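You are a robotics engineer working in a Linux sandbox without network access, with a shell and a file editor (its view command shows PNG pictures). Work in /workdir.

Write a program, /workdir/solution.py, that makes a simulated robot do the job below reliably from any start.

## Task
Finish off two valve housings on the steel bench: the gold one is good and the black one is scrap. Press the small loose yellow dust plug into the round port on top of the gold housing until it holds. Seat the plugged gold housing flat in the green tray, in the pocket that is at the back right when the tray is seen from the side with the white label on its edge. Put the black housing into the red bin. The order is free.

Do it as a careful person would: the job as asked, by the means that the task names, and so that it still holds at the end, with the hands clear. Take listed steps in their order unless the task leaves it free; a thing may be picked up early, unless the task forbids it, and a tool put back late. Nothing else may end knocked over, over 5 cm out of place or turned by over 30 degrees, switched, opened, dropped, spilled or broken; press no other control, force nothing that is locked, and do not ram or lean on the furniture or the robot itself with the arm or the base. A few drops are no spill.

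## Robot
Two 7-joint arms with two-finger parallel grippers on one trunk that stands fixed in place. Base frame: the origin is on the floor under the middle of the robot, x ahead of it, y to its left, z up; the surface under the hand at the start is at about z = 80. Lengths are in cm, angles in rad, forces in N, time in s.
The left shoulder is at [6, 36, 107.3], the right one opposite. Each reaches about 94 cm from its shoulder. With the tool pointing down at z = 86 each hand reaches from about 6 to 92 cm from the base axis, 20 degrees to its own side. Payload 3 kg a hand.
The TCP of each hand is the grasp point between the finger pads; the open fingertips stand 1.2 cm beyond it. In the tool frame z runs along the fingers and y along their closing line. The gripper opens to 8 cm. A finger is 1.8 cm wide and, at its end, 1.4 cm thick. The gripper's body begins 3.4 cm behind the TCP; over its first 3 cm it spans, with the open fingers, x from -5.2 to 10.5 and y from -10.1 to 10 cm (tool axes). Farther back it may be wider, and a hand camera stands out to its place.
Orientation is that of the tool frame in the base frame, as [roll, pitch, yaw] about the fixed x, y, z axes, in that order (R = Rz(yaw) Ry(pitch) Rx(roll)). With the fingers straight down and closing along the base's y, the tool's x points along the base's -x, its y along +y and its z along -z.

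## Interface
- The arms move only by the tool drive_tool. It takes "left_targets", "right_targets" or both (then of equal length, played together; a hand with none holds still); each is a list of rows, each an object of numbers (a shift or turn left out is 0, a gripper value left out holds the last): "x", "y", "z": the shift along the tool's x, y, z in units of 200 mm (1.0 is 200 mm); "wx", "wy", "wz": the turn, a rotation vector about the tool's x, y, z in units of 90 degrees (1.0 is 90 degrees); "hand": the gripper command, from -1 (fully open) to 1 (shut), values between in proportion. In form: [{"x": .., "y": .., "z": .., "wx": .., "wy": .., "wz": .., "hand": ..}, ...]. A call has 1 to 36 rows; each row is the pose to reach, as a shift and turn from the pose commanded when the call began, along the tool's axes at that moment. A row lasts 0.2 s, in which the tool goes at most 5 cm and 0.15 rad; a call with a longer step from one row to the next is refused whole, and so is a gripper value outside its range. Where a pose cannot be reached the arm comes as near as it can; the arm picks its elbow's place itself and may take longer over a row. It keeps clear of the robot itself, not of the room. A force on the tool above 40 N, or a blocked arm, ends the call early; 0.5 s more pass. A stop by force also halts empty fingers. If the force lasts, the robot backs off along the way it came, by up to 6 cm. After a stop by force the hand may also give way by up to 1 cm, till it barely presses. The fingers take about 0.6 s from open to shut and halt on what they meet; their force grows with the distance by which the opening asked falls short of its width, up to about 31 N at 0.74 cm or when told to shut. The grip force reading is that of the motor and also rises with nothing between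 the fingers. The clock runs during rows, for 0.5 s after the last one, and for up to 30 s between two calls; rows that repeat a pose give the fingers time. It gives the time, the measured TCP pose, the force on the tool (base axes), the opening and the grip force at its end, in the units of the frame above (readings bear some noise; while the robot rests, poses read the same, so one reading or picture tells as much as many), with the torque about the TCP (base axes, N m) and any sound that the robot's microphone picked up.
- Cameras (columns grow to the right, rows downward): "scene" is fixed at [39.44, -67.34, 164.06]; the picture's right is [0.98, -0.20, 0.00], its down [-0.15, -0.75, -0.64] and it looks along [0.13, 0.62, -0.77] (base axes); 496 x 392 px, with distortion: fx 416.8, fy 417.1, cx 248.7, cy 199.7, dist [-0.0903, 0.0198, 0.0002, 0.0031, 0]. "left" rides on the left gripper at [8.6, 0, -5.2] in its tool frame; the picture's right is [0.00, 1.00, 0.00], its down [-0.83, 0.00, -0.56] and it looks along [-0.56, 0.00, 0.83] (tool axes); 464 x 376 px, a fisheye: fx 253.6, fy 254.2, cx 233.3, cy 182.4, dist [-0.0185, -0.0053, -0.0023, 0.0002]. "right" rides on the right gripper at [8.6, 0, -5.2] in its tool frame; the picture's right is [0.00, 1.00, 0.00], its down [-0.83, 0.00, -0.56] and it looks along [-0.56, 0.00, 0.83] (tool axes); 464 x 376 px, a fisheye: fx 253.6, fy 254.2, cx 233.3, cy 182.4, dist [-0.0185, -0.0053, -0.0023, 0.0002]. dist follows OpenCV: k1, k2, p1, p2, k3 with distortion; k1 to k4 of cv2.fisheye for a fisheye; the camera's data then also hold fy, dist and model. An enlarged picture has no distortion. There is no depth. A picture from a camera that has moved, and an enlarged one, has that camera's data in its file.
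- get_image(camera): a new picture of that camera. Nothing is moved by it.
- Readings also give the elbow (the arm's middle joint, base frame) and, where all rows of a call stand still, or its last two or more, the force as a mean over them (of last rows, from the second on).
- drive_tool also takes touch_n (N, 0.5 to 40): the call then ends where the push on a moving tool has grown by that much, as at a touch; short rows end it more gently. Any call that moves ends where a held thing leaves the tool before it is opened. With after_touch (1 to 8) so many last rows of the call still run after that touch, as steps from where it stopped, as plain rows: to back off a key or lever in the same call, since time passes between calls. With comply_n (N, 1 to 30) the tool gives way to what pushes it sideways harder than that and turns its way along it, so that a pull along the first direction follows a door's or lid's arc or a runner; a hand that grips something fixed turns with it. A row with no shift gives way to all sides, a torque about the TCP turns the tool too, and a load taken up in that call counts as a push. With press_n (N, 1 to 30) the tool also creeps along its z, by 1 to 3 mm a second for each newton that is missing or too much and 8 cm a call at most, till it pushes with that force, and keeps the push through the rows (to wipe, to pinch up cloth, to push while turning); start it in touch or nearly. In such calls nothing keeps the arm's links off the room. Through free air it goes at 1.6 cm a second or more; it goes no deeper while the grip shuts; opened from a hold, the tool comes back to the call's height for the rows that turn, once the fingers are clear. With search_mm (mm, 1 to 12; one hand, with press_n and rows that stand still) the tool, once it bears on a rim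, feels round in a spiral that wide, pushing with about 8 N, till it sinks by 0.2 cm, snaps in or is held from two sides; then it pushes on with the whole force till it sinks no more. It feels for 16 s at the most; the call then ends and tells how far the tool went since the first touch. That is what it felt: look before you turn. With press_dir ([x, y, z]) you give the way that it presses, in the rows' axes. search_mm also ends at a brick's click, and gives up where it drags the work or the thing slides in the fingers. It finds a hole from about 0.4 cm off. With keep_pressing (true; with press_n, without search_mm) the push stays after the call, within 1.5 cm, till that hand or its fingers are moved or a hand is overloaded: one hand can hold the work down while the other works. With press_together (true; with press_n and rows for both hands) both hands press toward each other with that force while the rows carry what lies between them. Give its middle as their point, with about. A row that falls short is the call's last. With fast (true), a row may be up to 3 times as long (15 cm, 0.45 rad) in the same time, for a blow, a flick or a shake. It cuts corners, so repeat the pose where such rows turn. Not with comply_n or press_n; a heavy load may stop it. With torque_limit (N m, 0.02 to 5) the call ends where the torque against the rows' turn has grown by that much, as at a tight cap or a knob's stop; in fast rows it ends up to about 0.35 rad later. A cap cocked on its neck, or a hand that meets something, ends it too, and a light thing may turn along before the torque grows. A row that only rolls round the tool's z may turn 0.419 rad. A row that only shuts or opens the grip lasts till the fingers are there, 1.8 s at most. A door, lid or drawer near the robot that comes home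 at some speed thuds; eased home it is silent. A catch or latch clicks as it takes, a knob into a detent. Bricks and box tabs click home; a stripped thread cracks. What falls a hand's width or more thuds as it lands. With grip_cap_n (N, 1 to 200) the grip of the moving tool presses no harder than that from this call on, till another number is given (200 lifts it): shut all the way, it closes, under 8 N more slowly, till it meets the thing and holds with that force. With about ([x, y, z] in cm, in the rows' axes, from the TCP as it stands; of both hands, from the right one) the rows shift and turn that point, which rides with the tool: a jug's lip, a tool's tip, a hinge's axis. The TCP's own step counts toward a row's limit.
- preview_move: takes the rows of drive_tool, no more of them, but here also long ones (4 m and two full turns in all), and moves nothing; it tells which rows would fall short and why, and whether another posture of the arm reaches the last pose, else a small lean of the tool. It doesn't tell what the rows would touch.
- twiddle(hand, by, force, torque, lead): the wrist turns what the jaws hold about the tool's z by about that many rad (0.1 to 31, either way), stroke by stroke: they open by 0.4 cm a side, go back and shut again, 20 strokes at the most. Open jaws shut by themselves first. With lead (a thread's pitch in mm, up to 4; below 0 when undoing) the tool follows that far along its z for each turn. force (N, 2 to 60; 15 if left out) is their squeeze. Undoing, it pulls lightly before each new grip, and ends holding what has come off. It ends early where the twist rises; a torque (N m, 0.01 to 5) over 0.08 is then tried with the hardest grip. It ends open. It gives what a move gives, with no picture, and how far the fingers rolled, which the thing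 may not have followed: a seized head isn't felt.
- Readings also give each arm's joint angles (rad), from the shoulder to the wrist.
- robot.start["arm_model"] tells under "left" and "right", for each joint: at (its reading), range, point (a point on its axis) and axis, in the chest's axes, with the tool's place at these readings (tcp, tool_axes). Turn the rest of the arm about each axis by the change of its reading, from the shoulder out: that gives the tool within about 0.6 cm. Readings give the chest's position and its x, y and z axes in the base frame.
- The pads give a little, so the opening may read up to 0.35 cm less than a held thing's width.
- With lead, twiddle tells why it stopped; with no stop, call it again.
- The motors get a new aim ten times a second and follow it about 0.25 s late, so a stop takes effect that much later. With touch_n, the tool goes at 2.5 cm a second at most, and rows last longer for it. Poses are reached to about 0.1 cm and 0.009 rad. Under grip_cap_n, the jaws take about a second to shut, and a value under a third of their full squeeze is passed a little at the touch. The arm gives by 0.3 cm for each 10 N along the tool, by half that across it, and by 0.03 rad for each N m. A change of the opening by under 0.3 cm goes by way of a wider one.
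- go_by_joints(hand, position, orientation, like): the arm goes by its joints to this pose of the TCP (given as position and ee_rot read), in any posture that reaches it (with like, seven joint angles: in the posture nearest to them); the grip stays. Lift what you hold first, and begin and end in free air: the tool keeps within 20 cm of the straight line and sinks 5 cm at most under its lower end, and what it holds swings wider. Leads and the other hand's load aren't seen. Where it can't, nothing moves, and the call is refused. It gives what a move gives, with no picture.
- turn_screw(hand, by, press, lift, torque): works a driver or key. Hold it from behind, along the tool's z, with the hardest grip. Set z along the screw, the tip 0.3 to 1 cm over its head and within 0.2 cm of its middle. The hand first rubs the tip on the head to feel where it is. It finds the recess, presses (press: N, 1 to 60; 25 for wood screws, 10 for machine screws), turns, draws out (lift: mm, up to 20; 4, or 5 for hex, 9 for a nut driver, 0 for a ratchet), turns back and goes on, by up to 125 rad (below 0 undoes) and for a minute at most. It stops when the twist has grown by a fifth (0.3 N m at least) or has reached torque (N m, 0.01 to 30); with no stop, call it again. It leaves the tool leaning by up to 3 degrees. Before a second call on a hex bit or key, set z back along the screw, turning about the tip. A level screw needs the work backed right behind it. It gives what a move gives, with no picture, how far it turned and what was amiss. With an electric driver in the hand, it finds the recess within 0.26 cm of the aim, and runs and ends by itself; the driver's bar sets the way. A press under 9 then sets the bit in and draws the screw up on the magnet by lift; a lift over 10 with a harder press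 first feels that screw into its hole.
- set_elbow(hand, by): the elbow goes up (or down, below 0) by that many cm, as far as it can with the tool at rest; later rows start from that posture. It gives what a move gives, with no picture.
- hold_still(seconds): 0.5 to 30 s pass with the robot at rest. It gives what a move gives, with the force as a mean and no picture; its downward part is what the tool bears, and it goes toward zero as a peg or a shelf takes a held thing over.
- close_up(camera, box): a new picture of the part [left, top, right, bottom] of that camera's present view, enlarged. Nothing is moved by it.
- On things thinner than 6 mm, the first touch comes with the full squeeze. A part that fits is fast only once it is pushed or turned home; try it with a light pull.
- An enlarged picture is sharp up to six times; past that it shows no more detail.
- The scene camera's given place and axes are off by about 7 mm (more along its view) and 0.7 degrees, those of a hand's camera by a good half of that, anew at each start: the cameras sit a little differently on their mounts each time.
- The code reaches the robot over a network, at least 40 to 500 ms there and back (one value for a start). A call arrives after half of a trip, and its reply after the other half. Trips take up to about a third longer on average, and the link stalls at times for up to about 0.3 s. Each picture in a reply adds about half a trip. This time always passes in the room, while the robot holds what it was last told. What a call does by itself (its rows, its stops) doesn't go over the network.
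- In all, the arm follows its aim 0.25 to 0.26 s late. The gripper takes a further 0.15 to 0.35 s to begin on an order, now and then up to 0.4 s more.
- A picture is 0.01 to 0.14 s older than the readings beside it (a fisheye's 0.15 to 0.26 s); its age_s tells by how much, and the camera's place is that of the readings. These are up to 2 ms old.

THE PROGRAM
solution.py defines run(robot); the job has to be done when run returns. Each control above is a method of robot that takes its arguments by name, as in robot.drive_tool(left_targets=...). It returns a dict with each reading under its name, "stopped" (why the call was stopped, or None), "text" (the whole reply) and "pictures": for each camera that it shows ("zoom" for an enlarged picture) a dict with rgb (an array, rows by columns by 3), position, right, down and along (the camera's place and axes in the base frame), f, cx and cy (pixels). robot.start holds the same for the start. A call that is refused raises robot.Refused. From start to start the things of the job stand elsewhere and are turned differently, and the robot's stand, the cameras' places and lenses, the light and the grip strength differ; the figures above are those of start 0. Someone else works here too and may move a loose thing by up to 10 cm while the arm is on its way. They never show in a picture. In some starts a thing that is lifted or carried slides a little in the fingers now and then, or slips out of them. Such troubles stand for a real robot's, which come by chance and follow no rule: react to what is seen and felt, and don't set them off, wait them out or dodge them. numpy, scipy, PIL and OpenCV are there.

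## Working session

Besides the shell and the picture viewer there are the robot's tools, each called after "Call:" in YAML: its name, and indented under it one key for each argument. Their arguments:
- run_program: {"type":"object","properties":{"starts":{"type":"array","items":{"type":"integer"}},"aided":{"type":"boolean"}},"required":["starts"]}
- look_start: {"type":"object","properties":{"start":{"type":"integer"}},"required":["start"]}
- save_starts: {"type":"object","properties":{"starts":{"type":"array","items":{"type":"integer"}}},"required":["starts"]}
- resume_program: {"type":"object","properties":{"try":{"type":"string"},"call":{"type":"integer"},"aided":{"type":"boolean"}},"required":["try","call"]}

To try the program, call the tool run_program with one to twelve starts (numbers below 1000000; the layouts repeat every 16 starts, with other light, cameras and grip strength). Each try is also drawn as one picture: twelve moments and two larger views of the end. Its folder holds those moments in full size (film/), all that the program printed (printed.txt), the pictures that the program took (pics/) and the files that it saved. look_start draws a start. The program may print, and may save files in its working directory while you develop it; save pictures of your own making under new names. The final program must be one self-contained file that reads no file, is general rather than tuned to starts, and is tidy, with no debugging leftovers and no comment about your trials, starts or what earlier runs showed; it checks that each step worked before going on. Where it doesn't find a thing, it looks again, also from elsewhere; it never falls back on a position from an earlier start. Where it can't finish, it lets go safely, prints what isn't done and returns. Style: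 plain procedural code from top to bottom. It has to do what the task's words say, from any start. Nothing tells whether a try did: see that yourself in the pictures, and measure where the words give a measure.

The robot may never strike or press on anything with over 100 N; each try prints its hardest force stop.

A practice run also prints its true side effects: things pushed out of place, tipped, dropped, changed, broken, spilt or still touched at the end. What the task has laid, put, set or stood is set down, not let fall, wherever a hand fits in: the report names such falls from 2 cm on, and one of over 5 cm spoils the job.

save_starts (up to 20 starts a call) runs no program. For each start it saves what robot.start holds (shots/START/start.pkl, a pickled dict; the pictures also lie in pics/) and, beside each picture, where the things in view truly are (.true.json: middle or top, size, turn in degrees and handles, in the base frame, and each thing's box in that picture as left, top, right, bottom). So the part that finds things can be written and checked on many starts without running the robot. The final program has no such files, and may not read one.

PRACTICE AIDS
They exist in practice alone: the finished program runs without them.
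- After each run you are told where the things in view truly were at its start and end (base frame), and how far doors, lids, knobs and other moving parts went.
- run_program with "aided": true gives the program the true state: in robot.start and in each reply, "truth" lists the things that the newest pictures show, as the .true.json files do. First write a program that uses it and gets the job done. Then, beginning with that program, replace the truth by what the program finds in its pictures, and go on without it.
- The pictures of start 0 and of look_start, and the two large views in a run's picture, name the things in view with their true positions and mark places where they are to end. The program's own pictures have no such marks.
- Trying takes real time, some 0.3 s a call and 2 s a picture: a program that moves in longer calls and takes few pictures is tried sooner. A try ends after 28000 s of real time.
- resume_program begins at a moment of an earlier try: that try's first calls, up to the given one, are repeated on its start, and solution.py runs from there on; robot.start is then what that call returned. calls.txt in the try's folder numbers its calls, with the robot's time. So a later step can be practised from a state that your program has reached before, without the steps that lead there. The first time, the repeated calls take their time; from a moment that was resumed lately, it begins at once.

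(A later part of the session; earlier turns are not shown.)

Call:
run_program:
  starts: [0]
  aided: true

```text
start 0: the program ran to its end; ended at 634 s after 394 calls; force stops 0; side effects: marked/cap on the floor; picture: runs/015_start0/film.png
truly, at the start (base frame, cm): valve housing middle [64.8, 8.2, 81.1], turned -96.0 degrees; green tray fourth pocket top [79.6, 5.2, 80.8], turned -92.0 degrees; valve housing middle [62.6, -5.6, 81.1], turned 95.0 degrees; reject bin top [56.1, -29.0, 80.4], turned -45.0 degrees; code reader middle [77.4, -19.9, 88.3], turned -160.0 degrees; dust plug middle [54.0, 18.0, 81.0], turned -90.0 degrees; reject bin middle [56.1, -29.0, 86.2], turned -45.0 degrees; valve housing middle [72.5, 27.2, 81.9], turned -89.0 degrees; dust plug middle [79.8, 15.9, 83.5], turned -92.0 degrees; valve housing middle [72.3, 36.6, 81.9], turned -89.0 degrees; valve housing middle [80.0, 14.6, 81.9], turned -92.0 degrees; valve housing middle [79.7, 27.4, 81.9], turned -89.0 degrees; part tray middle [76.2, 10.0, 80.8], turned -92.0 degrees; part tray middle [76.0, 32.0, 80.8], turned -89.0 degrees; sponge middle [76.0, -9.0, 81.6]; cell lamp switch middle [74.5, 48.2, 86.7], turned to 90.0 degrees (shut 0.0, open 90.0)
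truly, at the end (base frame, cm): valve housing middle [64.8, 8.2, 81.1], turned -96.0 degrees; green tray fourth pocket top [79.6, 5.2, 80.8], turned -92.0 degrees; valve housing middle [53.5, -29.4, 81.5], turned 37.0 degrees; reject bin top [56.1, -29.0, 80.4], turned -45.0 degrees; reject bin middle [56.1, -29.0, 86.2], turned -45.0 degrees; cell lamp switch middle [74.5, 48.2, 86.7], turned to 90.0 degrees (shut 0.0, open 90.0); valve housing middle [72.3, 36.6, 81.9], turned -89.0 degrees; start button middle [74.5, 53.2, 86.2], slid to -0.0 (shut 0.0, open 0.4)
truly, parts that move: cell lamp switch turns from 0 (shut) to 90 (open) degrees: 90 at the start, 90 to 90 on the way, 90 at the end; start button slides from 0 (shut) to 4 (open) mm: -0 at the start, -0 to -0 on the way, -0 at the end; reset button slides from 0 (shut) to 4 (open) mm: -0 at the start, -0 to -0 on the way, -0 at the end; gauge plunger slides from 0 (shut) to 29 (open) mm: -0 at the start, -0 to -0 on the way, -0 at the end; test button slides from 0 (shut) to 4 (open) mm: -0 at the start, -0 to -0 on the way, -0 at the end; tools drawer slides from 0 (shut) to 400 (open) mm: 0 at the start, 0 to 0 on the way, 0 at the end; ultrasonic bath timer knob turns from 0 (shut) to 270 (open) degrees: 0 at the start, 0 to 0 on the way, 0 at the end; spares drawer slides from 0 (shut) to 400 (open) mm: 0 at the start, 0 to 0 on the way, 0 at the end
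47s Could not put the black housing into the bin this time: the bin is out of reach
82s Could not put the black housing into the bin this time: the black housing slipped out of the fingers
117s Could not put the black housing into the bin this time: the bin is out of reach
225s Could not press the plug into the gold housing this time: the plug slipped out of the fingers
298s Could not press the plug into the gold housing this time: the plug is nowhere to be seen
367s Could not press the plug into the gold housing this time: the plug is nowhere to be seen
397s Could not press the plug into the gold housing this time: there is no free place from which to look
430s Could not press the plug into the gold housing this time: there is no free place from which to look
461s Could not press the plug into the gold housing this time: there is no free place from which to look
493s Could not press the plug into the gold housing this time: there is no free place from which to look
524s Could not press the plug into the gold housing this time: there is no free place from which to look
577s Could not press the plug into the gold housing this time: there is no free place from which to look
630s Could not press the plug into the gold housing this time: there is no free place from which to look
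634s Not done: press the plug into the gold housing; seat the gold housing in the tray
```

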